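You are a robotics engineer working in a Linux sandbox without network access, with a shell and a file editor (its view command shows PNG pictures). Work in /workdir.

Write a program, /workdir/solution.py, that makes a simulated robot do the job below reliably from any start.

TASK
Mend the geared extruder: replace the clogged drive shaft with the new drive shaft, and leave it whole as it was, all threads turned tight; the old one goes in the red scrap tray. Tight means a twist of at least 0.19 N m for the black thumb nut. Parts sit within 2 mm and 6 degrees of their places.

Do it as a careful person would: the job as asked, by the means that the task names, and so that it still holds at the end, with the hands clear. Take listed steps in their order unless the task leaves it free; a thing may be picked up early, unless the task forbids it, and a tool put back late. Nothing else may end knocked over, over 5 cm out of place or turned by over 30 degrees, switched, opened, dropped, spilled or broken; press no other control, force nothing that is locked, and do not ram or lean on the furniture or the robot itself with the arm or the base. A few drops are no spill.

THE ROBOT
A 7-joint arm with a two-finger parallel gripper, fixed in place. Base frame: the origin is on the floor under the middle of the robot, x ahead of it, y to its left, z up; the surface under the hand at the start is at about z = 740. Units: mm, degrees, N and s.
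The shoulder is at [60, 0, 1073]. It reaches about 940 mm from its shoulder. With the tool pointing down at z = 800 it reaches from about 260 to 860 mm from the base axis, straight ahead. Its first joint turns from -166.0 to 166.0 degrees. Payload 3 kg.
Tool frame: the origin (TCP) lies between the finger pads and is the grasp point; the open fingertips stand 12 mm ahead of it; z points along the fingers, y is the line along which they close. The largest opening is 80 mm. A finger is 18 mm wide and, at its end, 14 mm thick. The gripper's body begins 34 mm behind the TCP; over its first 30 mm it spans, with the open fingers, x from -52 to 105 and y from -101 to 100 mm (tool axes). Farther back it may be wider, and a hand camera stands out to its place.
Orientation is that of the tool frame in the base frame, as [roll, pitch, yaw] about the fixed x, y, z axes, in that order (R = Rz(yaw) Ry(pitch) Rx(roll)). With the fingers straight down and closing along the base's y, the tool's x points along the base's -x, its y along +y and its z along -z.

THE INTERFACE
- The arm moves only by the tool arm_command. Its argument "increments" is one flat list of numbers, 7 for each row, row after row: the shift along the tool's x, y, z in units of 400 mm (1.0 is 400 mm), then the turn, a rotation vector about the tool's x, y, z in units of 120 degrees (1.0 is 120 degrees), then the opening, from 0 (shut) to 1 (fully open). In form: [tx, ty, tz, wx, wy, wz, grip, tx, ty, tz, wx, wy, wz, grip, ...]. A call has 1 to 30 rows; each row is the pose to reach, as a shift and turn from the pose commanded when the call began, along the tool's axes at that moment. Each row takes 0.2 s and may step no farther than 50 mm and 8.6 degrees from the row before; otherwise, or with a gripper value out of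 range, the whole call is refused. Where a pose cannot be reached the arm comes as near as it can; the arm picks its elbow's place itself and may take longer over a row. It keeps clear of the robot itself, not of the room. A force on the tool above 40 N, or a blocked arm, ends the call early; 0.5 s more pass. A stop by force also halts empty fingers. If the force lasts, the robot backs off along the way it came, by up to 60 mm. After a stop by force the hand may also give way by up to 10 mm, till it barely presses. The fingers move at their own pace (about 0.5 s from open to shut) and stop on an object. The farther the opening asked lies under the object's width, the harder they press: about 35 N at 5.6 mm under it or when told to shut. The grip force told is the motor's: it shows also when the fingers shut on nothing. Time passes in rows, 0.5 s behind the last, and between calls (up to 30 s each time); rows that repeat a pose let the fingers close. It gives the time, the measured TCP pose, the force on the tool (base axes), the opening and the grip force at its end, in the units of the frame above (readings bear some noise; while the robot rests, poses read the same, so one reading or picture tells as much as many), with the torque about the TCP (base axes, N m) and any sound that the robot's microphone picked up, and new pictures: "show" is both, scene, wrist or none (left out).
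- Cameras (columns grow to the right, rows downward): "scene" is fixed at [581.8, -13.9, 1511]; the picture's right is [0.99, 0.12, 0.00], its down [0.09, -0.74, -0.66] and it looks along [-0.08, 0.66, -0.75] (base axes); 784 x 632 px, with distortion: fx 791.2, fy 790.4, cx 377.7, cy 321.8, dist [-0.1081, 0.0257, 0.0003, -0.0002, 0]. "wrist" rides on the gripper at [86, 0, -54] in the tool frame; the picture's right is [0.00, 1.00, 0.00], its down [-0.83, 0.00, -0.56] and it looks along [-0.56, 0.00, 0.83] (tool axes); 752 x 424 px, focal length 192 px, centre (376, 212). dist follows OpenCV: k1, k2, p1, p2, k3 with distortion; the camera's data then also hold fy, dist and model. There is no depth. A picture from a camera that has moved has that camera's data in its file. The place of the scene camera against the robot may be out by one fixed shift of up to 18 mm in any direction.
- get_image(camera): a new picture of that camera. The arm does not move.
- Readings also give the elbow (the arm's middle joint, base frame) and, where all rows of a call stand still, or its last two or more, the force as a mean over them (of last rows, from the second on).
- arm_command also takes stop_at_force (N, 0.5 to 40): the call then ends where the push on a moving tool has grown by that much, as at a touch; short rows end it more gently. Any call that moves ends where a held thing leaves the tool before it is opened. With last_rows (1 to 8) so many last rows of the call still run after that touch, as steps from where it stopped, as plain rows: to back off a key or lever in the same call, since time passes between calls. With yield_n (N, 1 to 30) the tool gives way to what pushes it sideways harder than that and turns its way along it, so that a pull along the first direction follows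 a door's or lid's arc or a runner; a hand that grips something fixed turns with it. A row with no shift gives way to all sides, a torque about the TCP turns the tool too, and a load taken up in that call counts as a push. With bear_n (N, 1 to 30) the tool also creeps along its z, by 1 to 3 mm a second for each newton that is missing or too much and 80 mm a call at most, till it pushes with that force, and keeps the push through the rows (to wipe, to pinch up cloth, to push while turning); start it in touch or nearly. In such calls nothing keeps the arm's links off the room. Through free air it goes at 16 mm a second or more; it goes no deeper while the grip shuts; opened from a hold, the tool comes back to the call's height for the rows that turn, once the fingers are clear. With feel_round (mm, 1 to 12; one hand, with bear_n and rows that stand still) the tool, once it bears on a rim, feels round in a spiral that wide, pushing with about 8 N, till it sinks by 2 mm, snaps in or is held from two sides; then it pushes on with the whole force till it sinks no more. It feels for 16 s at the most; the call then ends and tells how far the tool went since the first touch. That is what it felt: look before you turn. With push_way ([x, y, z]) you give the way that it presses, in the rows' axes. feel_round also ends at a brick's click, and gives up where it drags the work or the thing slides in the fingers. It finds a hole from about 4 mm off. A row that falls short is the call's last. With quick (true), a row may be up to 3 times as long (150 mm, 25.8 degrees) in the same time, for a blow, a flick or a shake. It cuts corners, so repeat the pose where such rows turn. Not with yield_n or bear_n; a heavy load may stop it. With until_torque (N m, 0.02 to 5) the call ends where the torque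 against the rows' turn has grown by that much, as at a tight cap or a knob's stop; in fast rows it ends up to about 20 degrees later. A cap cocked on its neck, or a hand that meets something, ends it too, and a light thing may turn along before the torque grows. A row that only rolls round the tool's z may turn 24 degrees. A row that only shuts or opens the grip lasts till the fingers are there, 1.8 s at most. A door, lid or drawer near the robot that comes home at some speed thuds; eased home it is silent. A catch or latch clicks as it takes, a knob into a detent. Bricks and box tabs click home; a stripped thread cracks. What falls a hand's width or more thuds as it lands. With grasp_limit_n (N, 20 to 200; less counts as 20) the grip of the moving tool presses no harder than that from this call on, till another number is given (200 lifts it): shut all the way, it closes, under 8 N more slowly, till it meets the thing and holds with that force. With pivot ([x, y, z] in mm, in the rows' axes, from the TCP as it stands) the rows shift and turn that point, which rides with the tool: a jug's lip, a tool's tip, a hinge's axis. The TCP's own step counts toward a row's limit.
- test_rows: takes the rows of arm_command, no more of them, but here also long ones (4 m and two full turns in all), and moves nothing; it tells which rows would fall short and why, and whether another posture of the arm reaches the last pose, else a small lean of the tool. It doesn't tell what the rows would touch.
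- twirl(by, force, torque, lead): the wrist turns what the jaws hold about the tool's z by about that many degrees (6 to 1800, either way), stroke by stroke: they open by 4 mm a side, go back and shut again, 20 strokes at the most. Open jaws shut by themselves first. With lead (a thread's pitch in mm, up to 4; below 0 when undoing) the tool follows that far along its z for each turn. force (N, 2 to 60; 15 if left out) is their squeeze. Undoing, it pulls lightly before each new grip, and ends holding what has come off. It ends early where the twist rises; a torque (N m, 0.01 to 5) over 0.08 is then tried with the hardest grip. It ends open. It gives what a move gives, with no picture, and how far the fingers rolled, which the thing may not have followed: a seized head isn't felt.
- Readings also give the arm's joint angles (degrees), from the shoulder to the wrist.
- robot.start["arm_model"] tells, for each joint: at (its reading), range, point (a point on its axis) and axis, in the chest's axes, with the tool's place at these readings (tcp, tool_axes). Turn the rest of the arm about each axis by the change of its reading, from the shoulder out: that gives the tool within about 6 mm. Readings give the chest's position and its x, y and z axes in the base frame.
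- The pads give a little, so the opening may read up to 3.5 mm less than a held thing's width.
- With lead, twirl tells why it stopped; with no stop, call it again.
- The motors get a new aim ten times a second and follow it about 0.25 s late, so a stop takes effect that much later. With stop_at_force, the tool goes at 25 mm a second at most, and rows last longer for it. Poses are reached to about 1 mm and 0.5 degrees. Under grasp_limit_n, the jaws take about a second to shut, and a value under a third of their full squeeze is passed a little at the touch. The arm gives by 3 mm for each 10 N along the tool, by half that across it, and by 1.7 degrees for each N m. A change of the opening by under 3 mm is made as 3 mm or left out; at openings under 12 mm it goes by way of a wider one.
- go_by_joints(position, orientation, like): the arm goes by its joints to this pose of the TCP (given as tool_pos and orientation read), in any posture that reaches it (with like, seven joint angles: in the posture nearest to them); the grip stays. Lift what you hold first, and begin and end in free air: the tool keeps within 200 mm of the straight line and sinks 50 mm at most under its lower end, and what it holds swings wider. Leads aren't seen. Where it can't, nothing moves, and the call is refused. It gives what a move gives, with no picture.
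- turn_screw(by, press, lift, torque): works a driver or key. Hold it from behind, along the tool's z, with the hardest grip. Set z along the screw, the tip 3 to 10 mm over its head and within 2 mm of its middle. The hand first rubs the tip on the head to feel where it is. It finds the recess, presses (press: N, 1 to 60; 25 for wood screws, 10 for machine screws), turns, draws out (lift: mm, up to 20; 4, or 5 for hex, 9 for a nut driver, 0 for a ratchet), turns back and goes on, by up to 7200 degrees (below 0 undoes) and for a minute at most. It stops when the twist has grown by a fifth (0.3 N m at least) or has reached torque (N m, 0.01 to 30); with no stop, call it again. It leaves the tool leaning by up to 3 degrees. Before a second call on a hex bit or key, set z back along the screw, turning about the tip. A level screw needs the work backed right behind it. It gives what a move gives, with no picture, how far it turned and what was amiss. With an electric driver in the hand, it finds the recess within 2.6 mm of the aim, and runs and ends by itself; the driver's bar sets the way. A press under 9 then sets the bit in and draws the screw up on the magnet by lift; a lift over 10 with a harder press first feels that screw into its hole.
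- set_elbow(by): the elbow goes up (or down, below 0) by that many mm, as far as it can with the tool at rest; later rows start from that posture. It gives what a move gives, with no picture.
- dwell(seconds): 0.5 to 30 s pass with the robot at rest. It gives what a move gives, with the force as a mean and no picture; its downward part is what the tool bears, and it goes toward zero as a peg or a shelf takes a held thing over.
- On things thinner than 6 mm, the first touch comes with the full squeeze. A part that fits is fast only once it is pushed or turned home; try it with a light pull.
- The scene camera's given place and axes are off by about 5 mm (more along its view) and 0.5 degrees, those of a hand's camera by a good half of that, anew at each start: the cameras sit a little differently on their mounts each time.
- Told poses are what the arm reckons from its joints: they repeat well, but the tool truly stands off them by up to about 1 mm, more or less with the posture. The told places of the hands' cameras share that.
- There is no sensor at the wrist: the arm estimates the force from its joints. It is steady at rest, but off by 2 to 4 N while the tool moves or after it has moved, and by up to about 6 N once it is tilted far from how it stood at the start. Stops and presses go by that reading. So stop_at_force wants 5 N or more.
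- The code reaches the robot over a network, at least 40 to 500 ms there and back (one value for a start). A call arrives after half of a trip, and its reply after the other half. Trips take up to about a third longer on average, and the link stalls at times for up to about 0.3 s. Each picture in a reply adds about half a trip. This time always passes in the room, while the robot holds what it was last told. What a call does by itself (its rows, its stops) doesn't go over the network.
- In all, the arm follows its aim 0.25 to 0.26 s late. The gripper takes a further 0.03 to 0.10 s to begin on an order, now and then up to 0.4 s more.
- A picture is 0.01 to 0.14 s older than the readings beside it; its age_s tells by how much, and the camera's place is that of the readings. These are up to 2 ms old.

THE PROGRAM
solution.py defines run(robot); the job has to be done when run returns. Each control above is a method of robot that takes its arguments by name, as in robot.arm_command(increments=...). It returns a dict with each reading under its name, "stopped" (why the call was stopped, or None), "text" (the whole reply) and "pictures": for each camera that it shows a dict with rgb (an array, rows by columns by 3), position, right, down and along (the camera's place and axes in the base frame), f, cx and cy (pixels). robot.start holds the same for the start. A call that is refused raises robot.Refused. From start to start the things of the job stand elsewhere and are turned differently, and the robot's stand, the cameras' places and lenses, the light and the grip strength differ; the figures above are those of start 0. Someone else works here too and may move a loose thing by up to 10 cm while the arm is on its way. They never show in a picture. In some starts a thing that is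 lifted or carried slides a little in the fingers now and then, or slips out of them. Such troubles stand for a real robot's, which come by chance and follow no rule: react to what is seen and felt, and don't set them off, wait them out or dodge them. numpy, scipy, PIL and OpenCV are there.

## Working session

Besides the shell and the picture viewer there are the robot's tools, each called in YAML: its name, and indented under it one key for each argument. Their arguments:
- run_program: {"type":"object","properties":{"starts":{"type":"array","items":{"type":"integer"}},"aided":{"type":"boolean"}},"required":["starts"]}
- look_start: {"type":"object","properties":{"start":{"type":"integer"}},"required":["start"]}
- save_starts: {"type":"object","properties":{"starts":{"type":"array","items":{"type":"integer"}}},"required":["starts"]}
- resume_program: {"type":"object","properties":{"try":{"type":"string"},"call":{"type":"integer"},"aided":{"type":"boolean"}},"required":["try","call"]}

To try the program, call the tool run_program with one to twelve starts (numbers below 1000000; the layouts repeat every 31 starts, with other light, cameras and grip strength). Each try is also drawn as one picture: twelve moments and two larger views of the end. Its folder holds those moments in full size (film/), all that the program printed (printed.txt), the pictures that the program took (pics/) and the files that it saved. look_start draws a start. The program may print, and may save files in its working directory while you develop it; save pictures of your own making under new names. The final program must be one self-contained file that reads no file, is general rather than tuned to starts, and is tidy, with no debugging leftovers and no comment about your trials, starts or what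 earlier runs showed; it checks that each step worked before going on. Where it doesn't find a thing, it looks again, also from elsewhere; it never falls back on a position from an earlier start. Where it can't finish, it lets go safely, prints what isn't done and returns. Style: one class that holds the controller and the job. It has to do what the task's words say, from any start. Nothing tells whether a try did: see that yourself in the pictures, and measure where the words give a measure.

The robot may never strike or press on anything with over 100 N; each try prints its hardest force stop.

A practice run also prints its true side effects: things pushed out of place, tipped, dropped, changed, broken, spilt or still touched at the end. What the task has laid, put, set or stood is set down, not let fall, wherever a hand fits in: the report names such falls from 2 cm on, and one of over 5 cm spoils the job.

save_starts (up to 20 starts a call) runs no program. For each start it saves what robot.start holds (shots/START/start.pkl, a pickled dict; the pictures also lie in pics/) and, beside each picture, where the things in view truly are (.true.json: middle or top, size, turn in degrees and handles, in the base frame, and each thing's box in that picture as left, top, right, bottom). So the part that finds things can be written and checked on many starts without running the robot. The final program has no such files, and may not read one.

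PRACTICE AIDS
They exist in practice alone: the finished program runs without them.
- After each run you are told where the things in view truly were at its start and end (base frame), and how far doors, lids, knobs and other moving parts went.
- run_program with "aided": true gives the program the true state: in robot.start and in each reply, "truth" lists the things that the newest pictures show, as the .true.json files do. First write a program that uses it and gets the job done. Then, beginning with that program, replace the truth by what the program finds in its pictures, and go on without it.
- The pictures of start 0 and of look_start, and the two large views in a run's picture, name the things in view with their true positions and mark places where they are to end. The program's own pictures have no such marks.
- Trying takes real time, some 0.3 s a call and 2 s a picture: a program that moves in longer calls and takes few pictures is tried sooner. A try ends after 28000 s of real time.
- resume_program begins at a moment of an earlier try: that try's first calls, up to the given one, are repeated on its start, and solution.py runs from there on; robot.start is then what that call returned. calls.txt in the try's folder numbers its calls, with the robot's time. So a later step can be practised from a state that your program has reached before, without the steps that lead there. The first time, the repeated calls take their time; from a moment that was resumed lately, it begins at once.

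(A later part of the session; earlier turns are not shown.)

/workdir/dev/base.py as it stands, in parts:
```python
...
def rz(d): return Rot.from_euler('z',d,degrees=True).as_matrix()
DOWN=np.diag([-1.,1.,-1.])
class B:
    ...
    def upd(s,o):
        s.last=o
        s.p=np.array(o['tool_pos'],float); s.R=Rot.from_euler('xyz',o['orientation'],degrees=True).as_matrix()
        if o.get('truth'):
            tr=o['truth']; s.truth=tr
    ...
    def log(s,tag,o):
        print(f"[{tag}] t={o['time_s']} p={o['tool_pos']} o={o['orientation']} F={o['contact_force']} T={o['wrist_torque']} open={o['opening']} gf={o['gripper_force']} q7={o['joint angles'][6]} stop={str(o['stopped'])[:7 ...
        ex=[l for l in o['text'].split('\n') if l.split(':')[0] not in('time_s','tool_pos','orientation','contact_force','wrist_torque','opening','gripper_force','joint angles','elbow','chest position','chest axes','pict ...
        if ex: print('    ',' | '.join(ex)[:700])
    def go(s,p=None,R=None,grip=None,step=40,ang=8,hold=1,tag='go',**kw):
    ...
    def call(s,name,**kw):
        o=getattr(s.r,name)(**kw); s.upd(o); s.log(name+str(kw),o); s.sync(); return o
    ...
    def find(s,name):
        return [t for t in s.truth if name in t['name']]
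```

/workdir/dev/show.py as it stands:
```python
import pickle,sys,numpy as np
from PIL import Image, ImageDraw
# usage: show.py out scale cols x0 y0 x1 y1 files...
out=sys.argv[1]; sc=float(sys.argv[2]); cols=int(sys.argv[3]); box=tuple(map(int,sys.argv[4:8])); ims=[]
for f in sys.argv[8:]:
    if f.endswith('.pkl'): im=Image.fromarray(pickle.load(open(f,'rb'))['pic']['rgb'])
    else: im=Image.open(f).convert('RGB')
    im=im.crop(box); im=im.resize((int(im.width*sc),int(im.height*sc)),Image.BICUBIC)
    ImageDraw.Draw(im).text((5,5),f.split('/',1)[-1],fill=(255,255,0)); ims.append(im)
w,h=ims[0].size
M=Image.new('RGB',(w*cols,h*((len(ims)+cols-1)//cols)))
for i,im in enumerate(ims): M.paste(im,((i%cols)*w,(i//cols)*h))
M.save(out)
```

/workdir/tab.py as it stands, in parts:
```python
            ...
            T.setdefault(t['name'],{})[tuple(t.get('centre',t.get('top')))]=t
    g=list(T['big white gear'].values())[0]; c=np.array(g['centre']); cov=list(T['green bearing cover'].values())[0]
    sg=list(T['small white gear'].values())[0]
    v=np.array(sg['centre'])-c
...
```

```bash
cd /workdir; cat > solution.py <<'E'
import sys; sys.path.insert(0,'/workdir/dev')
from base import *
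def run(robot):
    b=B(robot)
    b.log=lambda tag,o: print(tag[:9],np.round(o['tool_pos']).astype(int),round(o['orientation'][2]),np.round(o['joint angles']).astype(int),np.round(o['elbow']).astype(int),o['stopped'],[l[-90:] for l in o['text'].split('\n') if l.startswith('out of')])
    g=np.array(b.find('big white gear')[0]['centre'],float); sg=np.array(b.find('small white gear')[0]['centre'],float)
    v=sg-g; yaw=round((np.degrees(np.arctan2(v[1],v[0]))-90)/45)*45
    E=rz(yaw); C=np.array([g[0],g[1],0]); W=lambda x,y,z:C+E@np.array([x,y,z],float)
    R0=E@rz(90)@DOWN
    def tr(f,*a,**k):
        try: f(*a,**k)
        except robot.Refused as e: print('refused',e)
    p=b.p; az=np.degrees(np.arctan2(p[1],p[0]-60))
    b.go(p,rz(az)@DOWN)
    tr(b.call,'set_elbow',by=150)
    q=b.last['joint angles']
    ori=Rot.from_matrix(b.R).as_euler('xyz',degrees=True)
    tr(b.call,'go_by_joints',position=[float(x) for x in b.p],orientation=[float(x) for x in ori],like=[float(az),q[1],0,q[3],0,q[5],0])
    b.go(W(0,-190,1050),R0)
    b.go(W(0,0,950),R0)
    b.go(W(0,0,860),R0)
    b.go(W(-220,0,860),R0)
    b.go(W(-220,0,860),rz(-80)@R0)
    b.go(W(-220,0,860),R0)
    b.go(W(-220,-200,860),rz(90)@R0)
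    b.go(W(-220,-200,860),rz(180)@R0)
    b.go(W(0,-250,860),rz(90)@R0)
    b.go(W(0,0,860),R0)
E
```

```text
(no output)
```

run_program:
  starts: [11,26]
  aided: true

```text
start 11: the program ran to its end; ended at 30 s after 13 calls; force stops 0; side effects: none; picture: runs/019_start11/film.png
truly, at the start (base frame, mm): idler bearing middle [0.0, 668.0, 775.0], turned 0.0 degrees; new drive shaft middle [26.0, 523.0, 775.0], turned 92.0 degrees; green bearing cover middle [0.0, 690.0, 791.0], turned 0.0 degrees; small white gear middle [0.0, 731.0, 807.0], turned 90.0 degrees; big white gear middle [0.0, 690.0, 808.0], turned 0.0 degrees; black thumb nut middle [-62.0, 690.0, 803.0], turned 0.0 degrees; black thumb nut middle [62.0, 690.0, 803.0], turned 0.0 degrees; clogged drive shaft middle [0.0, 690.0, 790.0], turned 0.0 degrees; red scrap tray top [205.0, 705.0, 744.0], turned 0.0 degrees
truly, at the end (base frame, mm): idler bearing middle [0.0, 668.0, 775.0], turned 0.0 degrees; new drive shaft middle [26.0, 523.0, 775.0], turned 92.0 degrees; green bearing cover middle [0.0, 690.0, 791.0], turned 0.0 degrees; small white gear middle [0.0, 731.0, 807.0], turned 90.0 degrees; big white gear middle [0.0, 690.0, 808.0], turned 0.0 degrees; black thumb nut middle [-62.0, 690.0, 803.0], turned 0.0 degrees; black thumb nut middle [62.0, 690.0, 803.0], turned 0.0 degrees; clogged drive shaft middle [0.0, 690.0, 790.0], turned 0.0 degrees; red scrap tray top [205.0, 705.0, 744.0], turned 0.0 degrees; red fuse middle [-434.0, 690.0, 753.0], turned 0.0 degrees; blue fuse middle [-398.0, 690.0, 753.0], turned 0.0 degrees; wide terminal block middle [-360.0, 690.0, 754.0], turned 0.0 degrees; white plug holder middle [-380.0, 690.0, 745.0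], turned 0.0 degrees
truly, parts that move: brown pizza box inner wall turns from 90 (shut) to 0 (open) degrees: 0 at the start, 0 to 0 on the way, 0 at the end
go [-205  356 1087] -54 [ 80 -26  43 136  19  65 -15] [ -10  -71 1384] None []
set_elbow [-205  356 1087] -54 [ 80 -26  43 136  19  65 -15] [ -10  -71 1384] None ['out of reach, approached as far as the arm can: row 1']
refused it found no way there; nothing moved
go [   0  501 1050] -90 [ -6 -83  69 122  72 104 -42] [-241  107 1140] None []
go [  -1  513 1044] -90 [ -7 -83  70 120  73 103 -41] [-238  115 1141] None [" can: row 1 (row 1: the arm would meet the robot's body; short by 22.0 mm and 0.0 degrees)"]
go [ -1 514 954] -90 [ -4 -82  81 126  78  92 -41] [-245  103 1131] None []
go [-221  512  954] -90 [  8 -83  83 112  81  94 -15] [-261   36 1120] None []
go [-221  512  954] -170 [  8 -83  83 112  81  94  65] [-261   36 1121] None []
go [-221  512  954] -90 [  9 -79  85 112  78  91 -15] [-258   35 1138] None []
go [-220  312  954] 0 [ 47 -77  78 144  73  86 -98] [-207 -168 1159] None []
go [-220  312  953] 90 [  48  -71   78  144   70   81 -187] [-195 -166 1190] None []
go [-220  312  953] 90 [  48  -71   78  144   70   81 -187] [-195 -166 1190] None [" can: row 1 (row 1: the arm would meet the robot's body; short by 19.0 mm and 8.0 degrees)"]
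go [-470  311  954] 0 [ 35 -79  86 106  78  90 -71] [-240 -110 1138] None []

start 26: the program ran to its end; ended at 33 s after 13 calls; force stops 0; side effects: none; picture: runs/019_start26/film.png
truly, at the start (base frame, mm): idler bearing middle [0.0, 718.0, 775.0], turned 0.0 degrees; new drive shaft middle [121.0, 674.0, 775.0], turned -22.0 degrees; green bearing cover middle [0.0, 740.0, 791.0], turned 0.0 degrees; small white gear middle [0.0, 781.0, 807.0], turned 90.0 degrees; big white gear middle [0.0, 740.0, 808.0], turned 0.0 degrees; black thumb nut middle [-62.0, 740.0, 803.0], turned 0.0 degrees; black thumb nut middle [62.0, 740.0, 803.0], turned 0.0 degrees; clogged drive shaft middle [0.0, 740.0, 790.0], turned 0.0 degrees; red scrap tray top [205.0, 755.0, 744.0], turned 0.0 degrees
truly, at the end (base frame, mm): idler bearing middle [0.0, 718.0, 775.0], turned 0.0 degrees; new drive shaft middle [121.0, 674.0, 775.0], turned -22.0 degrees; green bearing cover middle [0.0, 740.0, 791.0], turned 0.0 degrees; small white gear middle [0.0, 781.0, 807.0], turned 90.0 degrees; big white gear middle [0.0, 740.0, 808.0], turned 0.0 degrees; black thumb nut middle [-62.0, 740.0, 803.0], turned 0.0 degrees; black thumb nut middle [62.0, 740.0, 803.0], turned 0.0 degrees; clogged drive shaft middle [0.0, 740.0, 790.0], turned 0.0 degrees; red scrap tray top [205.0, 755.0, 744.0], turned 0.0 degrees; orange shaft holder middle [-170.0, 755.0, 747.0], turned 0.0 degrees; red scrap tray middle [205.0, 755.0, 754.0], turned 0.0 degrees; leaflet middle [6.0, 1011.0, 873.0], turned 5.0 degrees; narrow terminal block middle [-326.0, 740.0, 754.0], turned 0.0 degrees; white thumb nut middle [-345.0, 835.0, 747.0], turned 0.0 degrees; wide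 terminal block middle [-360.0, 740.0, 754.0], turned 0.0 degrees; white plug holder middle [-380.0, 740.0, 745.0], turned 0.0 degrees
truly, parts that move: brown pizza box inner wall turns from 90 (shut) to 0 (open) degrees: 0 at the start, 0 to 0 on the way, 0 at the end
go [ -14  392 1077] -79 [ 87 -27  12 144   6  62  -6] [  39  -70 1391] None []
set_elbow [ -14  392 1077] -79 [ 87 -27  12 144   6  62  -6] [  39  -70 1391] None ['out of reach, approached as far as the arm can: row 1']
go_by_joi [ -14  392 1077] -79 [ 97 -26   3 144   2  62  -2] [  63  -66 1393] None []
go [   1  550 1050] -90 [ 92   2   5 119   0  59   6] [  51   94 1386] None []
go [  1 740 949] -90 [93 42  2 74 -2 64  5] [  41  273 1252] None []
go [  1 740 859] -90 [94 49  1 76 -1 55  5] [  38  291 1219] None []
go [-219  740  860] -90 [109  62   3  52  -4  66  22] [ -48  299 1147] None []
go [-220  740  859] -170 [114  63  -7  51   7  66  98] [ -62  294 1144] None []
go [-219  741  859] -90 [109  63   3  51  -3  66  22] [ -49  300 1144] None []
go [-220  541  860] 0 [ 97  29  21 114 -16  39 -52] [   5  216 1312] None []
go [-220  541  860] 90 [  82   33   36  113  -29   42 -134] [  42  234 1301] None []
go [  1 490 860] 0 [ 72  14  24 139 -11  29 -75] [  75  151 1362] None []
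go [  1 740 859] -90 [93 49  2 76 -2 55  6] [  42  292 1218] None []
```

```bash
cd /workdir; cat > solution.py <<'E'
import sys; sys.path.insert(0,'/workdir/dev')
from base import *
def run(robot):
    b=B(robot)
    b.log=lambda tag,o: print(tag[:9],np.round(o['tool_pos']).astype(int),round(o['orientation'][2]),np.round(o['joint angles']).astype(int),np.round(o['elbow']).astype(int),o['stopped'],[l[-90:] for l in o['text'].split('\n') if l.startswith('out of')])
    def tr(f,*a,**k):
        try: f(*a,**k); return True
        except robot.Refused as e: print('refused',e,np.round(k['position']),k.get('like'))
    def gj(p,like):
        az=np.degrees(np.arctan2(p[1],p[0]-60))
        ori=Rot.from_matrix(rz(az)@DOWN).as_euler('xyz',degrees=True)
        k=dict(like=[float(x) for x in like]) if like else {}
        return tr(b.call,'go_by_joints',position=[float(x) for x in p],orientation=[float(x) for x in ori],**k)
    p=b.p.copy()
    gj(p,[100,-25,25,140,10,65,0])
    gj(p,[126,-22,0,136,0,66,0])
    for a in (110,100,90,75,60,45):
        for r in (440,520,600):
            if gj([60+r*np.cos(np.radians(a)),r*np.sin(np.radians(a)),1080],[a,-10,0,125,0,65,0]): break
        else: continue
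        break
    R0=rz(90)@DOWN
    b.go([0,500,1050],R0)
    b.go([0,690,950],R0)
    b.go([-220,690,860],R0)
    b.go([-220,490,860],R0)
    b.go([0,690,860],R0)
E
python3 dev/show.py /tmp/a.png 1 2 0 0 752 424 shots/{11,6,18,23}/pics/000_wrist.png
```

```text
(no output)
```

run_program:
  starts: [11]

```text
start 11: the program ran to its end; ended at 13 s after 25 calls; force stops 0; side effects: none; picture: runs/020_start11/film.png
truly, at the start (base frame, mm): idler bearing middle [0.0, 668.0, 775.0], turned 0.0 degrees; new drive shaft middle [26.0, 523.0, 775.0], turned 92.0 degrees; green bearing cover middle [0.0, 690.0, 791.0], turned 0.0 degrees; small white gear middle [0.0, 731.0, 807.0], turned 90.0 degrees; big white gear middle [0.0, 690.0, 808.0], turned 0.0 degrees; black thumb nut middle [-62.0, 690.0, 803.0], turned 0.0 degrees; black thumb nut middle [62.0, 690.0, 803.0], turned 0.0 degrees; clogged drive shaft middle [0.0, 690.0, 790.0], turned 0.0 degrees; red scrap tray top [205.0, 705.0, 744.0], turned 0.0 degrees
truly, at the end (base frame, mm): idler bearing middle [0.0, 668.0, 775.0], turned 0.0 degrees; new drive shaft middle [26.0, 523.0, 775.0], turned 92.0 degrees; green bearing cover middle [0.0, 690.0, 791.0], turned 0.0 degrees; small white gear middle [0.0, 731.0, 807.0], turned 90.0 degrees; big white gear middle [0.0, 690.0, 808.0], turned 0.0 degrees; black thumb nut middle [-62.0, 690.0, 803.0], turned 0.0 degrees; black thumb nut middle [62.0, 690.0, 803.0], turned 0.0 degrees; clogged drive shaft middle [0.0, 690.0, 790.0], turned 0.0 degrees; red scrap tray top [205.0, 705.0, 744.0], turned 0.0 degrees; orange shaft holder middle [-170.0, 705.0, 747.0], turned 0.0 degrees
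25.0, 0.0, 65.0, 0.0]
refused it found no way there; nothing moved [-145.  564. 1080.] [110.0, -10.0, 0.0, 125.0, 0.0, 65.0, 0.0]
refused it found no way there; nothing moved [ -16.  433. 1080.] [100.0, -10.0, 0.0, 125.0, 0.0, 65.0, 0.0]
refused it found no way there; nothing moved [ -30.  512. 1080.] [100.0, -10.0, 0.0, 125.0, 0.0, 65.0, 0.0]
refused it found no way there; nothing moved [ -44.  591. 1080.] [100.0, -10.0, 0.0, 125.0, 0.0, 65.0, 0.0]
refused it found no way there; nothing moved [  60.  440. 1080.] [90.0, -10.0, 0.0, 125.0, 0.0, 65.0, 0.0]
refused it found no way there; nothing moved [  60.  520. 1080.] [90.0, -10.0, 0.0, 125.0, 0.0, 65.0, 0.0]
refused it found no way there; nothing moved [  60.  600. 1080.] [90.0, -10.0, 0.0, 125.0, 0.0, 65.0, 0.0]
refused it found no way there; nothing moved [ 174.  425. 1080.] [75.0, -10.0, 0.0, 125.0, 0.0, 65.0, 0.0]
refused it found no way there; nothing moved [ 195.  502. 1080.] [75.0, -10.0, 0.0, 125.0, 0.0, 65.0, 0.0]
refused it found no way there; nothing moved [ 215.  580. 1080.] [75.0, -10.0, 0.0, 125.0, 0.0, 65.0, 0.0]
refused it found no way there; nothing moved [ 280.  381. 1080.] [60.0, -10.0, 0.0, 125.0, 0.0, 65.0, 0.0]
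refused it found no way there; nothing moved [ 320.  450. 1080.] [60.0, -10.0, 0.0, 125.0, 0.0, 65.0, 0.0]
refused it found no way there; nothing moved [ 360.  520. 1080.] [60.0, -10.0, 0.0, 125.0, 0.0, 65.0, 0.0]
refused it found no way there; nothing moved [ 371.  311. 1080.] [45.0, -10.0, 0.0, 125.0, 0.0, 65.0, 0.0]
refused it found no way there; nothing moved [ 428.  368. 1080.] [45.0, -10.0, 0.0, 125.0, 0.0, 65.0, 0.0]
refused it found no way there; nothing moved [ 484.  424. 1080.] [45.0, -10.0, 0.0, 125.0, 0.0, 65.0, 0.0]
go [ -92  435 1066] -131 [ 14 -79  66 129  66 101  11] [-252   -2 1168] None ["m can: row 7 (row 7: the arm would meet the robot's body; short by 9.0 mm and 3.0 degrees)"]
go [ -16  524 1004] -131 [ -5 -80  76 121  74  96   3] [-239  107 1149] None [" can: row 4 (row 4: the arm would meet the robot's body; short by 10.0 mm and 0.0 degrees)"]
go [-39 544 991] -131 [ -8 -88  75 116  81 102   5] [-241  122 1105] None ["m can: row 1 (row 1: the arm would meet the robot's body; short by 6.0 mm and 0.0 degrees)"]
go [-170  393  992] -131 [ 28 -82  74 136  73  95  21] [-251  -76 1140] None []
go [-65 396 992] -131 [ 22 -80  72 143  70  93   8] [-254  -42 1151] None ["m can: row 3 (row 3: the arm would meet the robot's body; short by 8.0 mm and 0.0 degrees)"]
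```

View /tmp/a.png

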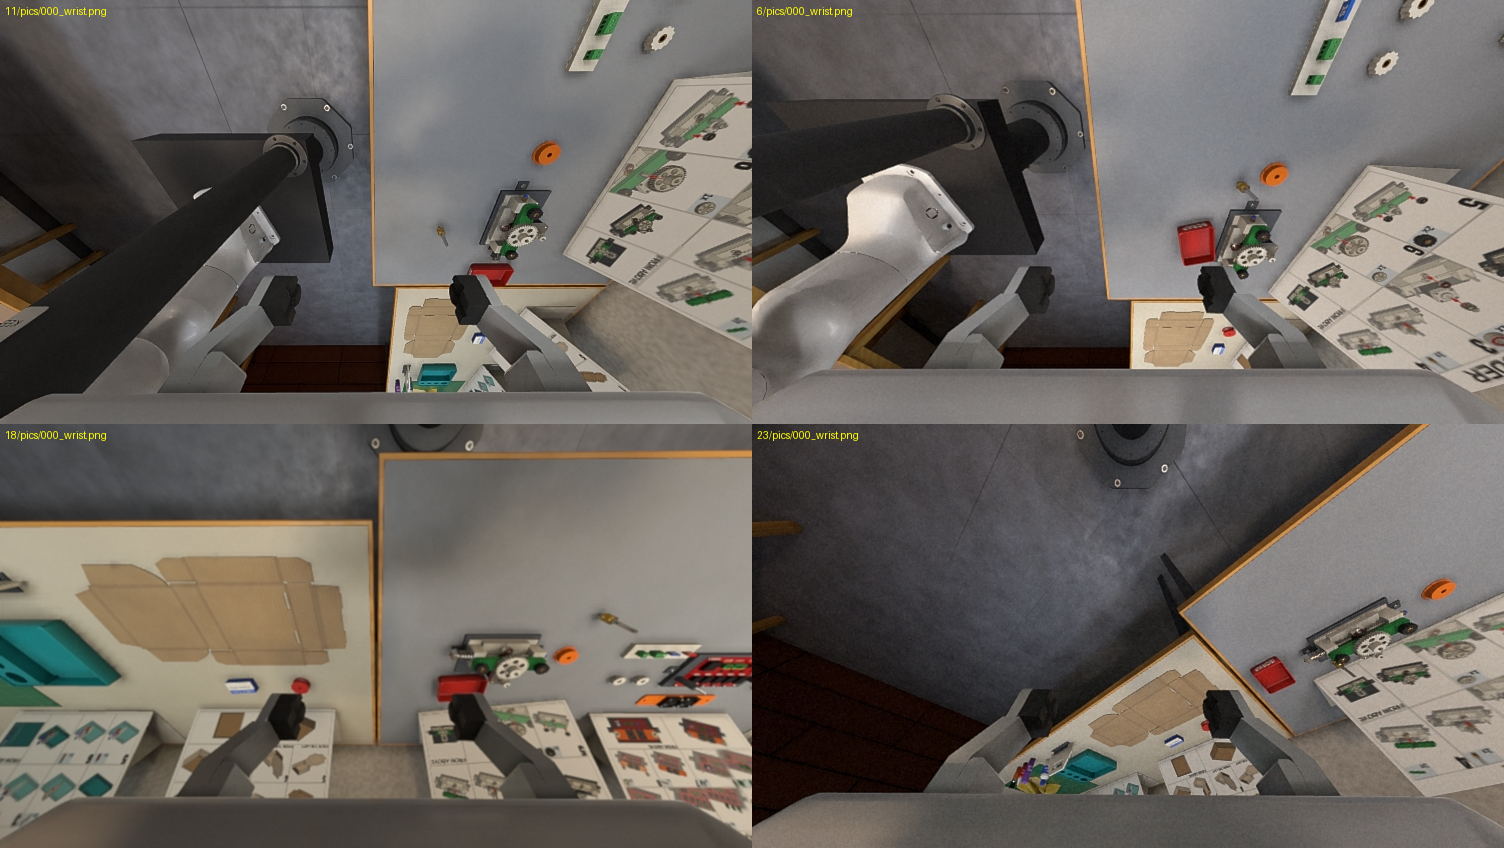

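```bash
cd /workdir; python3 - <<'E'
import pickle,numpy as np
def hit(s,u,v,z,c='wrist'):
    p=pickle.load(open(f'shots/{s}/start.pkl','rb'))['pictures'][c]
    d=p['right']*(u-p['cx'])/p['f']+p['down']*(v-p['cy'])/p['f']+p['along']
    return p['position']+d*(z-p['position'][2])/d[2]
print(hit(11,288,155,740),hit(6,206,120,740), hit(11,270,170,740),hit(11,305,140,740))
for u,v in [(134,139),(313,134),(333,262)]: print(hit(11,u,v,740))
E
python3 dev/show.py /tmp/a.png 0.5 4 0 0 784 632 shots/{13,16,21,24,26,19,7,14}/pics/000_scene.png; ls runs/020_start11/film
```

```text
[-162.81223928  172.82743648  740.        ] [-171.19996791  171.94037608  740.        ] [-129.57872894  124.81498966  740.        ] [-193.24001687  214.77990064  740.        ]
[-194.64934576 -126.90096348  740.        ]
[-204.70812477  232.95975899  740.        ]
[168.09993583 226.2824227  740.        ]
00_0s.png
01_0s.png
02_7s.png
03_7s.png
04_7s.png
05_7s.png
06_12s.png
07_12s.png
08_12s.png
09_12s.png
10_13s.png
11_13s.png
```

View /tmp/a.png

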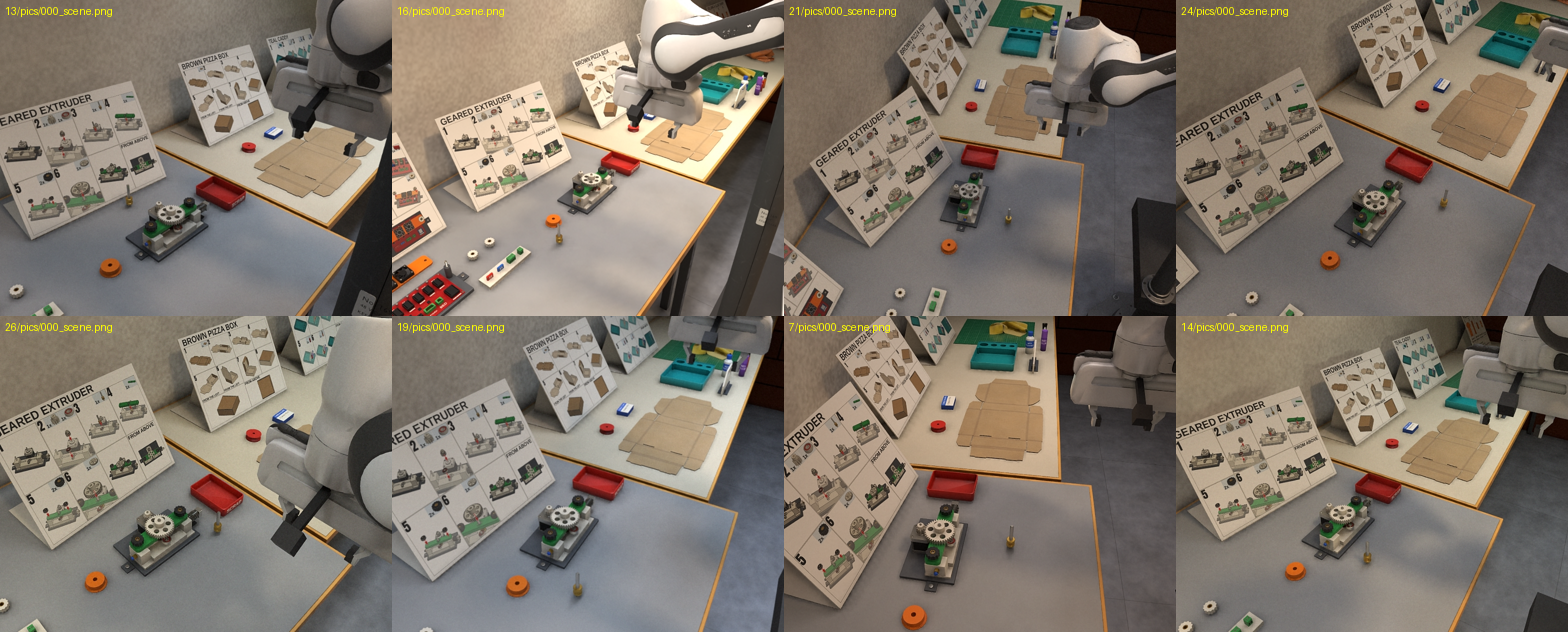

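```bash
cd /workdir; python3 - <<'E'
import pickle,numpy as np,cv2
ims=[]
for s,c in [(16,'scene'),(13,'scene'),(21,'scene'),(11,'wrist'),(6,'wrist'),(28,'wrist')]:
    p=pickle.load(open(f'shots/{s}/start.pkl','rb'))['pictures'][c]
    im=(255*(p['rgb']/255.)**.6).astype('u1').copy()
    M=np.array([p['right'],p['down'],p['along']])
    for z in range(750,1600,50):
        q=M@(np.array([-167,172,z])-p['position'])
        if q[2]<=0: continue
        x,y=q[:2]/q[2]; r2=x*x+y*y
        if 'dist' in p:
            if r2>.6: continue
            k=1+p['dist'][0]*r2+p['dist'][1]*r2*r2; x*=k;y*=k
        u,v=int(x*p['f']+p['cx']),int(y*p['f']+p['cy'])
        cv2.circle(im,(u,v),3,(255,0,255),-1); cv2.putText(im,str(z),(u-50,v),0,.45,(255,255,0))
    ims.append(cv2.copyMakeBorder(im,0,632-im.shape[0],0,784-im.shape[1],0))
M=np.vstack([np.hstack(ims[:3]),np.hstack(ims[3:])[:430]])
cv2.imwrite('/tmp/a.png',cv2.resize(M,None,fx=.7,fy=.7,interpolation=cv2.INTER_AREA)[...,::-1])
E
```

```text
(no output)
```

View /tmp/a.png

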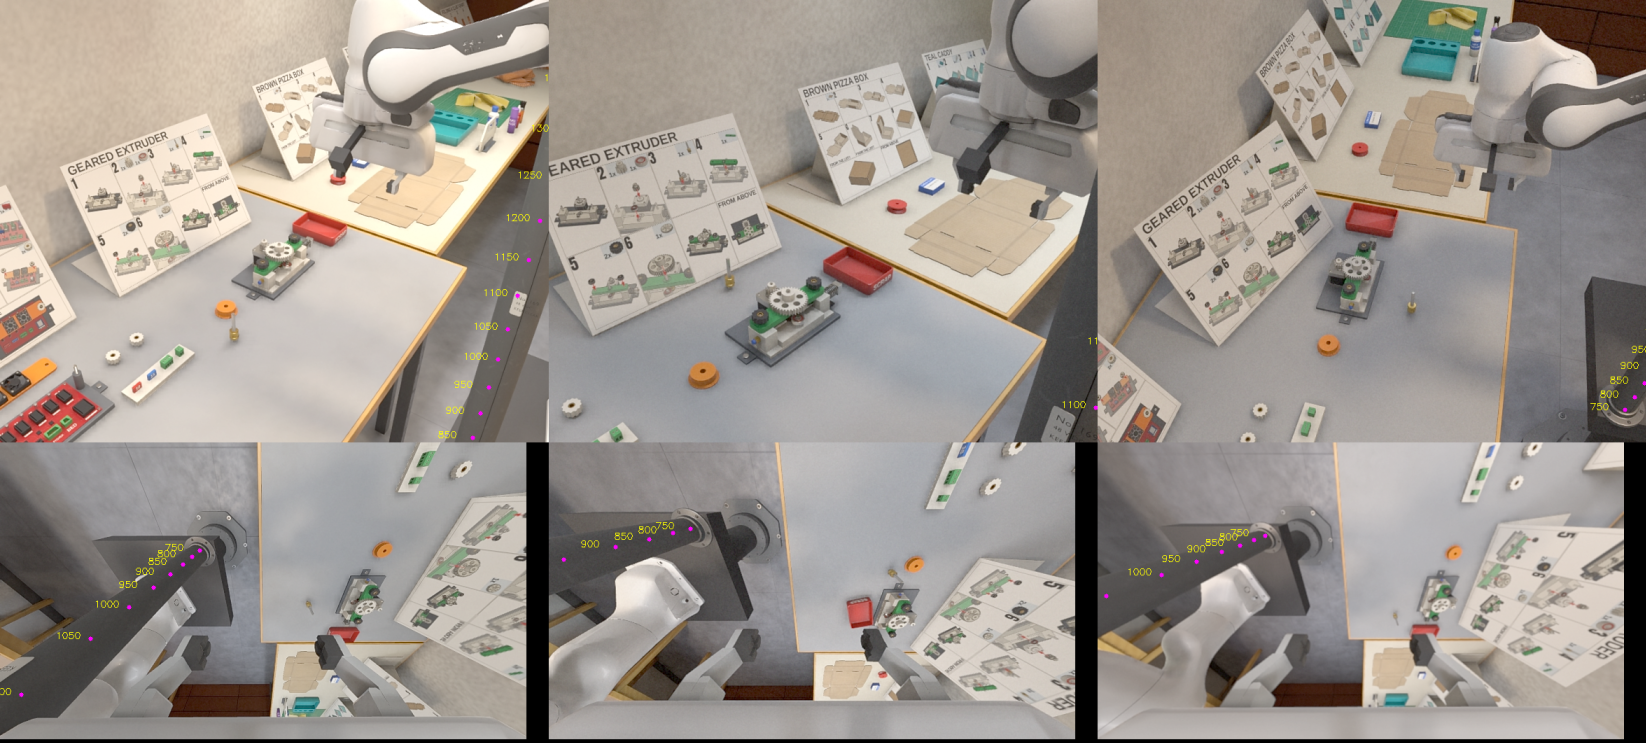

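```bash
cd /workdir; cat > solution.py <<'E'
import sys; sys.path.insert(0,'/workdir/dev')
from base import *
def run(robot):
    b=B(robot); M=robot.start['arm_model']
    def fk(q):
        T=np.eye(4); out=[]
        for a,p,ax,qq in zip(M['at'],M['point'],M['axis'],q):
            out.append((T[:3,:3]@p+T[:3,3]+[0,0,1073],T[:3,:3]@ax))
            R=Rot.from_rotvec(np.array(ax)/np.linalg.norm(ax)*(qq-a),degrees=True).as_matrix(); S=np.eye(4); S[:3,:3]=R; S[:3,3]=p-R@p; T=T@S
        return out
    def side(q):
        p,a=fk(q)[4]; n=np.array([a[1],-a[0]])/np.hypot(*a[:2]); return round(float((p[:2]-[-167,172])@n))
    b.log=lambda tag,o: print(tag[:5],np.round(o['tool_pos']).astype(int),np.round(o['joint angles']).astype(int),np.round(o['elbow']).astype(int),side(o['joint angles']),[l[-60:] for l in o['text'].split('\n') if l.startswith('out of')])
    b.log('start',robot.start)
    p=b.p.copy(); az=np.degrees(np.arctan2(p[1],p[0]-60)); r=np.hypot(p[1],p[0]-60)
    for h in (30,60,90,az): b.go(p,rz(h)@DOWN)
    for a in np.arange(az-5,70,-8):
        b.go([60+r*np.cos(np.radians(a)),r*np.sin(np.radians(a)),p[2]],rz(a)@DOWN)
    R0=rz(90)@DOWN
    b.go([100,550,1050],R0)
    b.go([0,690,950],R0)
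    b.go([-220,690,860],R0)
    b.go([-220,490,860],R0)
    b.go([0,690,860],R0)
E
```

```text
(no output)
```

run_program:
  starts: [11]
  aided: true

```text
start 11: the program ran to its end; ended at 28 s after 16 calls; force stops 0; side effects: none; picture: runs/021_start11/film.png
truly, at the start (base frame, mm): idler bearing middle [0.0, 668.0, 775.0], turned 0.0 degrees; new drive shaft middle [26.0, 523.0, 775.0], turned 92.0 degrees; green bearing cover middle [0.0, 690.0, 791.0], turned 0.0 degrees; small white gear middle [0.0, 731.0, 807.0], turned 90.0 degrees; big white gear middle [0.0, 690.0, 808.0], turned 0.0 degrees; black thumb nut middle [-62.0, 690.0, 803.0], turned 0.0 degrees; black thumb nut middle [62.0, 690.0, 803.0], turned 0.0 degrees; clogged drive shaft middle [0.0, 690.0, 790.0], turned 0.0 degrees; red scrap tray top [205.0, 705.0, 744.0], turned 0.0 degrees
truly, at the end (base frame, mm): idler bearing middle [0.0, 668.0, 775.0], turned 0.0 degrees; new drive shaft middle [26.0, 523.0, 775.0], turned 92.0 degrees; green bearing cover middle [0.0, 690.0, 791.0], turned 0.0 degrees; small white gear middle [0.0, 731.0, 807.0], turned 90.0 degrees; big white gear middle [0.0, 690.0, 808.0], turned 0.0 degrees; black thumb nut middle [-62.0, 690.0, 803.0], turned 0.0 degrees; black thumb nut middle [62.0, 690.0, 803.0], turned 0.0 degrees; clogged drive shaft middle [0.0, 690.0, 790.0], turned 0.0 degrees; red scrap tray top [205.0, 705.0, 744.0], turned 0.0 degrees; narrow terminal block middle [-326.0, 690.0, 754.0], turned 0.0 degrees; wide terminal block middle [-360.0, 690.0, 754.0], turned 0.0 degrees; white plug holder middle [-380.0, 690.0, 745.0], turned 0.0 degrees; blue fuse middle [-398.0, 690.0, 753.0],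 turned 0.0 degrees; red fuse middle [-434.0, 690.0, 753.0], turned 0.0 degrees; orange shaft holder middle [-170.0, 705.0, 747.0], turned 0.0 degrees; white thumb nut middle [-345.0, 785.0, 747.0], turned 0.0 degrees
start [-205  356 1087] [ 55 -43  60 134  38  74  96] [-105 -112 1332] -19 []
go [-205  356 1087] [ 61 -37  57 134  33  71  70] [ -77 -103 1351] -5 []
go [-205  356 1087] [ 67 -33  53 135  28  68  44] [ -52  -92 1366] 8 []
go [-205  356 1086] [ 73 -29  48 136  23  67  18] [ -30  -83 1376] 20 []
go [-205  356 1087] [ 80 -26  43 136  19  65 -15] [ -10  -71 1384] 32 []
go [-172  378 1087] [ 55 -38  58 134  33  72 -27] [ -89  -91 1349] 10 []
go [-118  406 1086] [ 27 -66  64 131  55  92 -44] [-217  -58 1237] -35 []
go [ -59  427 1086] [  4 -92  59 129  71 115 -54] [-262   46 1106] -74 []
go [ -28  433 1087] [ -3 -97  57 129  73 120 -56] [-255   84 1080] -82 ["uld meet the robot's body; short by 31.0 mm and 4.0 degrees)"]
go [ -29  433 1087] [ -3 -97  57 129  73 120 -56] [-256   84 1080] -82 ["uld meet the robot's body; short by 31.0 mm and 4.0 degrees)"]
go [ -29  433 1087] [ -3 -97  57 129  73 120 -56] [-256   84 1080] -82 ["uld meet the robot's body; short by 31.0 mm and 4.0 degrees)"]
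go [ -29  433 1087] [ -3 -97  57 129  73 120 -56] [-256   84 1080] -82 ["uld meet the robot's body; short by 31.0 mm and 4.0 degrees)"]
go [-162  504 1050] [  5 -83  71 113  75 105 -50] [-255   52 1141] -117 []
go [-316  580  950] [ -5 -83  86  86  83  94 -29] [-245  108 1118] -158 []
go [-510  477  859] [  2 -85  98  71  82  85  -6] [-258   70 1091] -205 []
go [-417  300  859] [ 40 -80  95 118  84  81 -15] [-232 -138 1118] -215 []
go [-317  580  860] [ -5 -83  97  88  83  84 -29] [-247  108 1100] -160 []
```

```bash
cd /workdir; python3 - <<'E'
s=open('solution.py').read()
i=s.index("    for h in (30,60,90,az)"); j=s.index("    R0=rz(90)")
s=s[:i]+'''    for h in (60,az,az+50,az+100,az+150,az+185):
        b.go(p,rz(h)@DOWN)
        try:
            b.call('go_by_joints',position=[0,500,1050],orientation=[180,0,-90],like=[97,-10,0,125,0,65,0]); break
        except robot.Refused: print('refused')
'''+s[j:]
open('solution.py','w').write(s)
E
```

```text
(no output)
```

run_program:
  starts: [11,42]
  aided: true

```text
start 11: the program ran to its end; ended at 19 s after 17 calls; force stops 0; side effects: none; picture: runs/022_start11/film.png
truly, at the start (base frame, mm): idler bearing middle [0.0, 668.0, 775.0], turned 0.0 degrees; new drive shaft middle [26.0, 523.0, 775.0], turned 92.0 degrees; green bearing cover middle [0.0, 690.0, 791.0], turned 0.0 degrees; small white gear middle [0.0, 731.0, 807.0], turned 90.0 degrees; big white gear middle [0.0, 690.0, 808.0], turned 0.0 degrees; black thumb nut middle [-62.0, 690.0, 803.0], turned 0.0 degrees; black thumb nut middle [62.0, 690.0, 803.0], turned 0.0 degrees; clogged drive shaft middle [0.0, 690.0, 790.0], turned 0.0 degrees; red scrap tray top [205.0, 705.0, 744.0], turned 0.0 degrees
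truly, at the end (base frame, mm): idler bearing middle [0.0, 668.0, 775.0], turned 0.0 degrees; new drive shaft middle [26.0, 523.0, 775.0], turned 92.0 degrees; green bearing cover middle [0.0, 690.0, 791.0], turned 0.0 degrees; small white gear middle [0.0, 731.0, 807.0], turned 90.0 degrees; big white gear middle [0.0, 690.0, 808.0], turned 0.0 degrees; black thumb nut middle [-62.0, 690.0, 803.0], turned 0.0 degrees; black thumb nut middle [62.0, 690.0, 803.0], turned 0.0 degrees; clogged drive shaft middle [0.0, 690.0, 790.0], turned 0.0 degrees; red scrap tray top [205.0, 705.0, 744.0], turned 0.0 degrees
start [-205  356 1087] [ 55 -43  60 134  38  74  96] [-105 -112 1332] -19 []
go [-205  356 1087] [ 67 -33  53 135  28  69  44] [ -52  -92 1366] 9 []
refused
go [-205  356 1087] [ 80 -26  43 136  19  65 -15] [ -10  -71 1384] 31 []
refused
go [-205  356 1087] [ 80 -26  43 136  19  65 -65] [ -10  -72 1384] 31 []
refused
go [-205  356 1087] [  80  -26   42  136   18   65 -115] [  -9  -71 1384] 32 []
refused
go [-205  356 1087] [  80  -25   42  136   18   65 -165] [  -8  -70 1385] 33 []
refused
go [-205  356 1087] [  80  -26   43  136   19   65 -200] [ -10  -72 1384] 31 []
refused
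go [-204  357 1086] [  80  -26   43  136   19   65 -201] [ -10  -71 1384] 32 ["uld meet the robot's body; short by 19.0 mm and 7.0 degrees)"]
go [-176  350 1070] [  75  -31   45  141   23   64 -207] [ -24  -92 1375] 37 ["ould meet the robot's body; short by 7.0 mm and 0.0 degrees)"]
go [-176  350 1070] [  75  -31   45  140   23   64 -207] [ -24  -92 1375] 37 ["uld meet the robot's body; short by 40.0 mm and 0.0 degrees)"]
go [-184  359 1070] [  72  -29   48  138   24   64 -207] [ -30  -83 1376] 31 ["uld meet the robot's body; short by 22.0 mm and 0.0 degrees)"]
go [-186  338 1070] [  76  -32   45  141   25   65 -206] [ -25 -103 1371] 27 ["uld meet the robot's body; short by 16.0 mm and 0.0 degrees)"]

start 42: the program ran to its end; ended at 22 s after 17 calls; force stops 0; side effects: none; picture: runs/022_start42/film.png
truly, at the start (base frame, mm): idler bearing middle [0.0, 668.0, 775.0], turned 0.0 degrees; new drive shaft middle [26.0, 523.0, 775.0], turned 92.0 degrees; green bearing cover middle [0.0, 690.0, 791.0], turned 0.0 degrees; small white gear middle [0.0, 731.0, 807.0], turned 90.0 degrees; big white gear middle [0.0, 690.0, 808.0], turned 0.0 degrees; black thumb nut middle [-62.0, 690.0, 803.0], turned 0.0 degrees; black thumb nut middle [62.0, 690.0, 803.0], turned 0.0 degrees; clogged drive shaft middle [0.0, 690.0, 790.0], turned 0.0 degrees; red scrap tray top [205.0, 705.0, 744.0], turned 0.0 degrees
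truly, at the end (base frame, mm): idler bearing middle [0.0, 668.0, 775.0], turned 0.0 degrees; new drive shaft middle [26.0, 523.0, 775.0], turned 92.0 degrees; green bearing cover middle [0.0, 690.0, 791.0], turned 0.0 degrees; small white gear middle [0.0, 731.0, 807.0], turned 90.0 degrees; big white gear middle [0.0, 690.0, 808.0], turned 0.0 degrees; black thumb nut middle [-62.0, 690.0, 803.0], turned 0.0 degrees; black thumb nut middle [62.0, 690.0, 803.0], turned 0.0 degrees; clogged drive shaft middle [0.0, 690.0, 790.0], turned 0.0 degrees; red scrap tray top [205.0, 705.0, 744.0], turned 0.0 degrees
start [-262  315 1075] [ 55 -52  66 132  47  80  98] [-133 -146 1292] -74 []
go [-263  315 1075] [ 64 -40  62 134  37  72  46] [ -80 -124 1341] -51 []
refused
go [-262  315 1075] [ 78 -28  52 135  24  65 -19] [ -25  -88 1376] -22 []
refused
go [-262  315 1075] [ 88 -24  44 136  18  63 -65] [   0  -70 1386] -8 []
refused
go [-262  315 1075] [  97  -21   36  136   14   62 -111] [  18  -56 1392] 2 []
refused
go [-262  315 1075] [ 104  -19   29  136   10   61 -158] [  30  -46 1395] 10 []
refused
go [-263  315 1075] [ 109  -18   25  136    9   61 -192] [  37  -39 1396] 15 []
refused
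go [-238  331 1073] [ 109  -19   22  137    8   61 -203] [  41  -38 1397] 35 ["uld meet the robot's body; short by 22.0 mm and 7.0 degrees)"]
go [-219  332 1062] [ 100  -22   29  140   12   60 -209] [  29  -55 1393] 37 ["uld meet the robot's body; short by 17.0 mm and 0.0 degrees)"]
go [-219  332 1062] [ 100  -22   29  140   12   60 -209] [  29  -55 1393] 37 ["uld meet the robot's body; short by 40.0 mm and 0.0 degrees)"]
go [-230  339 1062] [  99  -19   30  138   11   60 -207] [  26  -44 1395] 34 ["uld meet the robot's body; short by 27.0 mm and 0.0 degrees)"]
go [-227  327 1062] [  98  -22   31  140   13   60 -208] [  25  -58 1392] 28 ["uld meet the robot's body; short by 25.0 mm and 0.0 degrees)"]
```

```bash
cd /workdir; python3 - <<'E'
s=open('solution.py').read()
i=s.index("    for h in (60,az"); j=s.index("    R0=rz(90)")
s=s[:i]+'''    b.go(p,rz(az)@DOWN)
    for z,t,rr in ((1200,0,r),(1300,0,r),(1400,20,r),(1500,45,r),(1600,70,r),(1700,90,r),(1800,110,r-50),(1850,130,r-100)):
        R=rz(az)@Rot.from_euler('y',-t,degrees=True).as_matrix()@DOWN
        q=np.array([60+rr*np.cos(np.radians(az)),rr*np.sin(np.radians(az)),z])
        b.go(q,R); b.pic(f'z{z}')
        try:
            R2=rz(90-az)@R
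            b.call('go_by_joints',position=[60,float(rr),z],orientation=[float(x) for x in Rot.from_matrix(R2).as_euler('xyz',degrees=True)],like=[90,-10,0,100,0,80,0]); 
            b.call('go_by_joints',position=[0,500,1050],orientation=[180,0,-90],like=[97,-10,0,125,0,65,0]); break
        except robot.Refused: print('refused')
'''+s[j:]
open('solution.py','w').write(s)
E
```

```text
(no output)
```

run_program:
  starts: [11,42]
  aided: true

```text
start 11: the program ran to its end; ended at 26 s after 30 calls; force stops 0; side effects: none; picture: runs/023_start11/film.png
truly, at the start (base frame, mm): idler bearing middle [0.0, 668.0, 775.0], turned 0.0 degrees; new drive shaft middle [26.0, 523.0, 775.0], turned 92.0 degrees; green bearing cover middle [0.0, 690.0, 791.0], turned 0.0 degrees; small white gear middle [0.0, 731.0, 807.0], turned 90.0 degrees; big white gear middle [0.0, 690.0, 808.0], turned 0.0 degrees; black thumb nut middle [-62.0, 690.0, 803.0], turned 0.0 degrees; black thumb nut middle [62.0, 690.0, 803.0], turned 0.0 degrees; clogged drive shaft middle [0.0, 690.0, 790.0], turned 0.0 degrees; red scrap tray top [205.0, 705.0, 744.0], turned 0.0 degrees
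truly, at the end (base frame, mm): idler bearing middle [0.0, 668.0, 775.0], turned 0.0 degrees; new drive shaft middle [26.0, 523.0, 775.0], turned 92.0 degrees; green bearing cover middle [0.0, 690.0, 791.0], turned 0.0 degrees; small white gear middle [0.0, 731.0, 807.0], turned 90.0 degrees; big white gear middle [0.0, 690.0, 808.0], turned 0.0 degrees; black thumb nut middle [-62.0, 690.0, 803.0], turned 0.0 degrees; black thumb nut middle [62.0, 690.0, 803.0], turned 0.0 degrees; clogged drive shaft middle [0.0, 690.0, 790.0], turned 0.0 degrees; red scrap tray top [205.0, 705.0, 744.0], turned 0.0 degrees; blue fuse middle [-398.0, 690.0, 753.0], turned 0.0 degrees; wide terminal block middle [-360.0, 690.0, 754.0], turned 0.0 degrees; red fuse middle [-434.0, 690.0, 753.0], turned 0.0 degrees; narrow terminal block middle [-326.0, 690.0, 754.0], turned 0.0 degrees; white plug holder middle [-380.0, 690.0, 745.0], turned 0.0 degrees
start [-205  356 1087] [ 55 -43  60 134  38  74  96] [-105 -112 1332] -19 []
go [-205  356 1087] [ 80 -26  43 136  19  65 -15] [ -10  -71 1384] 31 []
go [-205  356 1200] [ 79 -28  38 121  17  82 -15] [  -8  -81 1382] 32 []
refused
go [-205  356 1223] [ 79 -28  38 118  17  85 -15] [  -7  -79 1383] 33 ["uld meet the robot's body; short by 10.0 mm and 0.0 degrees)"]
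refused
go [-204  356 1223] [ 79 -28  38 118  17  86 -15] [  -7  -78 1383] 32 ["uld meet the robot's body; short by 33.0 mm and 7.0 degrees)"]
refused
go [-204  356 1223] [ 79 -28  38 118  17  86 -15] [  -7  -78 1383] 32 ["uld meet the robot's body; short by 25.0 mm and 6.0 degrees)"]
refused
go [-216  370 1241] [ 33 -63  52 113  52 105 -42] [-192  -84 1263] -55 ["uld meet the robot's body; short by 25.0 mm and 6.0 degrees)"]
refused
go [-216  370 1241] [ 33 -63  52 113  52 105 -42] [-192  -84 1263] -55 ["uld meet the robot's body; short by 33.0 mm and 7.0 degrees)"]
<frozen runpy>:88: UserWarning: Gimbal lock detected. Setting third angle to zero since it is not possible to uniquely determine all angles.
refused
go [-216  370 1241] [ 33 -63  52 113  52 105 -42] [-192  -84 1263] -55 ["uld meet the robot's body; short by 37.0 mm and 7.0 degrees)"]
refused
go [-216  370 1241] [ 33 -63  52 113  52 105 -42] [-192  -84 1263] -55 ["uld meet the robot's body; short by 24.0 mm and 7.0 degrees)"]
refused
go [-216  370 1241] [ 33 -63  52 113  52 105 -42] [-192  -84 1263] -55 ["uld meet the robot's body; short by 38.0 mm and 6.0 degrees)"]
go [-385  430 1157] [ 21 -64  73  94  65  97 -27] [-225  -23 1231] -162 []
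go [-568  307 1067] [ 27 -72  83  83  74  93  -5] [-242  -62 1179] -267 []
go [-449  148 1046] [ 64 -79  72 122  72  92  -8] [-145 -240 1157] -255 []
go [-390  439 1067] [ 22 -69  80 101  70  89 -29] [-239  -32 1201] -175 []

start 42: the program ran to its end; ended at 26 s after 30 calls; force stops 0; side effects: none; picture: runs/023_start42/film.png
truly, at the start (base frame, mm): idler bearing middle [0.0, 668.0, 775.0], turned 0.0 degrees; new drive shaft middle [26.0, 523.0, 775.0], turned 92.0 degrees; green bearing cover middle [0.0, 690.0, 791.0], turned 0.0 degrees; small white gear middle [0.0, 731.0, 807.0], turned 90.0 degrees; big white gear middle [0.0, 690.0, 808.0], turned 0.0 degrees; black thumb nut middle [-62.0, 690.0, 803.0], turned 0.0 degrees; black thumb nut middle [62.0, 690.0, 803.0], turned 0.0 degrees; clogged drive shaft middle [0.0, 690.0, 790.0], turned 0.0 degrees; red scrap tray top [205.0, 705.0, 744.0], turned 0.0 degrees
truly, at the end (base frame, mm): idler bearing middle [0.0, 668.0, 775.0], turned 0.0 degrees; new drive shaft middle [26.0, 523.0, 775.0], turned 92.0 degrees; green bearing cover middle [0.0, 690.0, 791.0], turned 0.0 degrees; small white gear middle [0.0, 731.0, 807.0], turned 90.0 degrees; big white gear middle [0.0, 690.0, 808.0], turned 0.0 degrees; black thumb nut middle [-62.0, 690.0, 803.0], turned 0.0 degrees; black thumb nut middle [62.0, 690.0, 803.0], turned 0.0 degrees; clogged drive shaft middle [0.0, 690.0, 790.0], turned 0.0 degrees; red scrap tray top [205.0, 705.0, 744.0], turned 0.0 degrees
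start [-262  315 1075] [ 55 -52  66 132  47  80  98] [-133 -146 1292] -74 []
go [-262  315 1075] [ 78 -28  52 135  24  65 -19] [ -25  -89 1376] -21 []
go [-262  315 1200] [ 79 -31  45 120  22  84 -19] [ -19  -98 1374] -20 []
refused
go [-262  315 1223] [ 78 -30  44 116  21  87 -18] [ -18  -94 1376] -19 ["uld meet the robot's body; short by 11.0 mm and 0.0 degrees)"]
refused
go [-262  315 1222] [ 78 -30  44 116  21  87 -18] [ -18  -94 1376] -18 ["uld meet the robot's body; short by 33.0 mm and 7.0 degrees)"]
refused
go [-262  316 1223] [ 78 -30  44 116  21  87 -18] [ -18  -93 1376] -19 ["uld meet the robot's body; short by 24.0 mm and 6.0 degrees)"]
refused
go [-262  316 1223] [ 78 -30  44 116  21  87 -18] [ -18  -93 1376] -19 ["uld meet the robot's body; short by 25.0 mm and 6.0 degrees)"]
refused
go [-330  381 1258] [ 73 -26  51 112  26  66 -18] [ -29  -70 1379] -25 []
<frozen runpy>:88: UserWarning: Gimbal lock detected. Setting third angle to zero since it is not possible to uniquely determine all angles.
refused
go [-373  424 1323] [ 87 -15  42 107  16  49 -11] [   3  -21 1394] 2 ["uld meet the robot's body; short by 23.0 mm and 4.0 degrees)"]
refused
go [-374  424 1324] [ 87 -15  42 107  17  48 -11] [   3  -22 1394] 2 ["uld meet the robot's body; short by 22.0 mm and 6.0 degrees)"]
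refused
go [-374  424 1324] [ 87 -15  42 107  17  48 -11] [   3  -22 1394] 1 ["uld meet the robot's body; short by 39.0 mm and 6.0 degrees)"]
go [-374  424 1324] [ 87 -15  42 107  17  48 -11] [   3  -22 1394] 1 ["uld meet the robot's body; short by 40.0 mm and 0.0 degrees)"]
go [-374  424 1324] [ 87 -15  42 107  17  48 -11] [   3  -22 1394] 1 ["uld meet the robot's body; short by 40.0 mm and 0.0 degrees)"]
go [-374  424 1324] [ 87 -15  42 107  17  48 -11] [   3  -22 1394] 1 ["uld meet the robot's body; short by 40.0 mm and 0.0 degrees)"]
go [-374  424 1324] [ 87 -15  42 107  17  48 -11] [   3  -22 1394] 1 ["uld meet the robot's body; short by 37.0 mm and 0.0 degrees)"]
```

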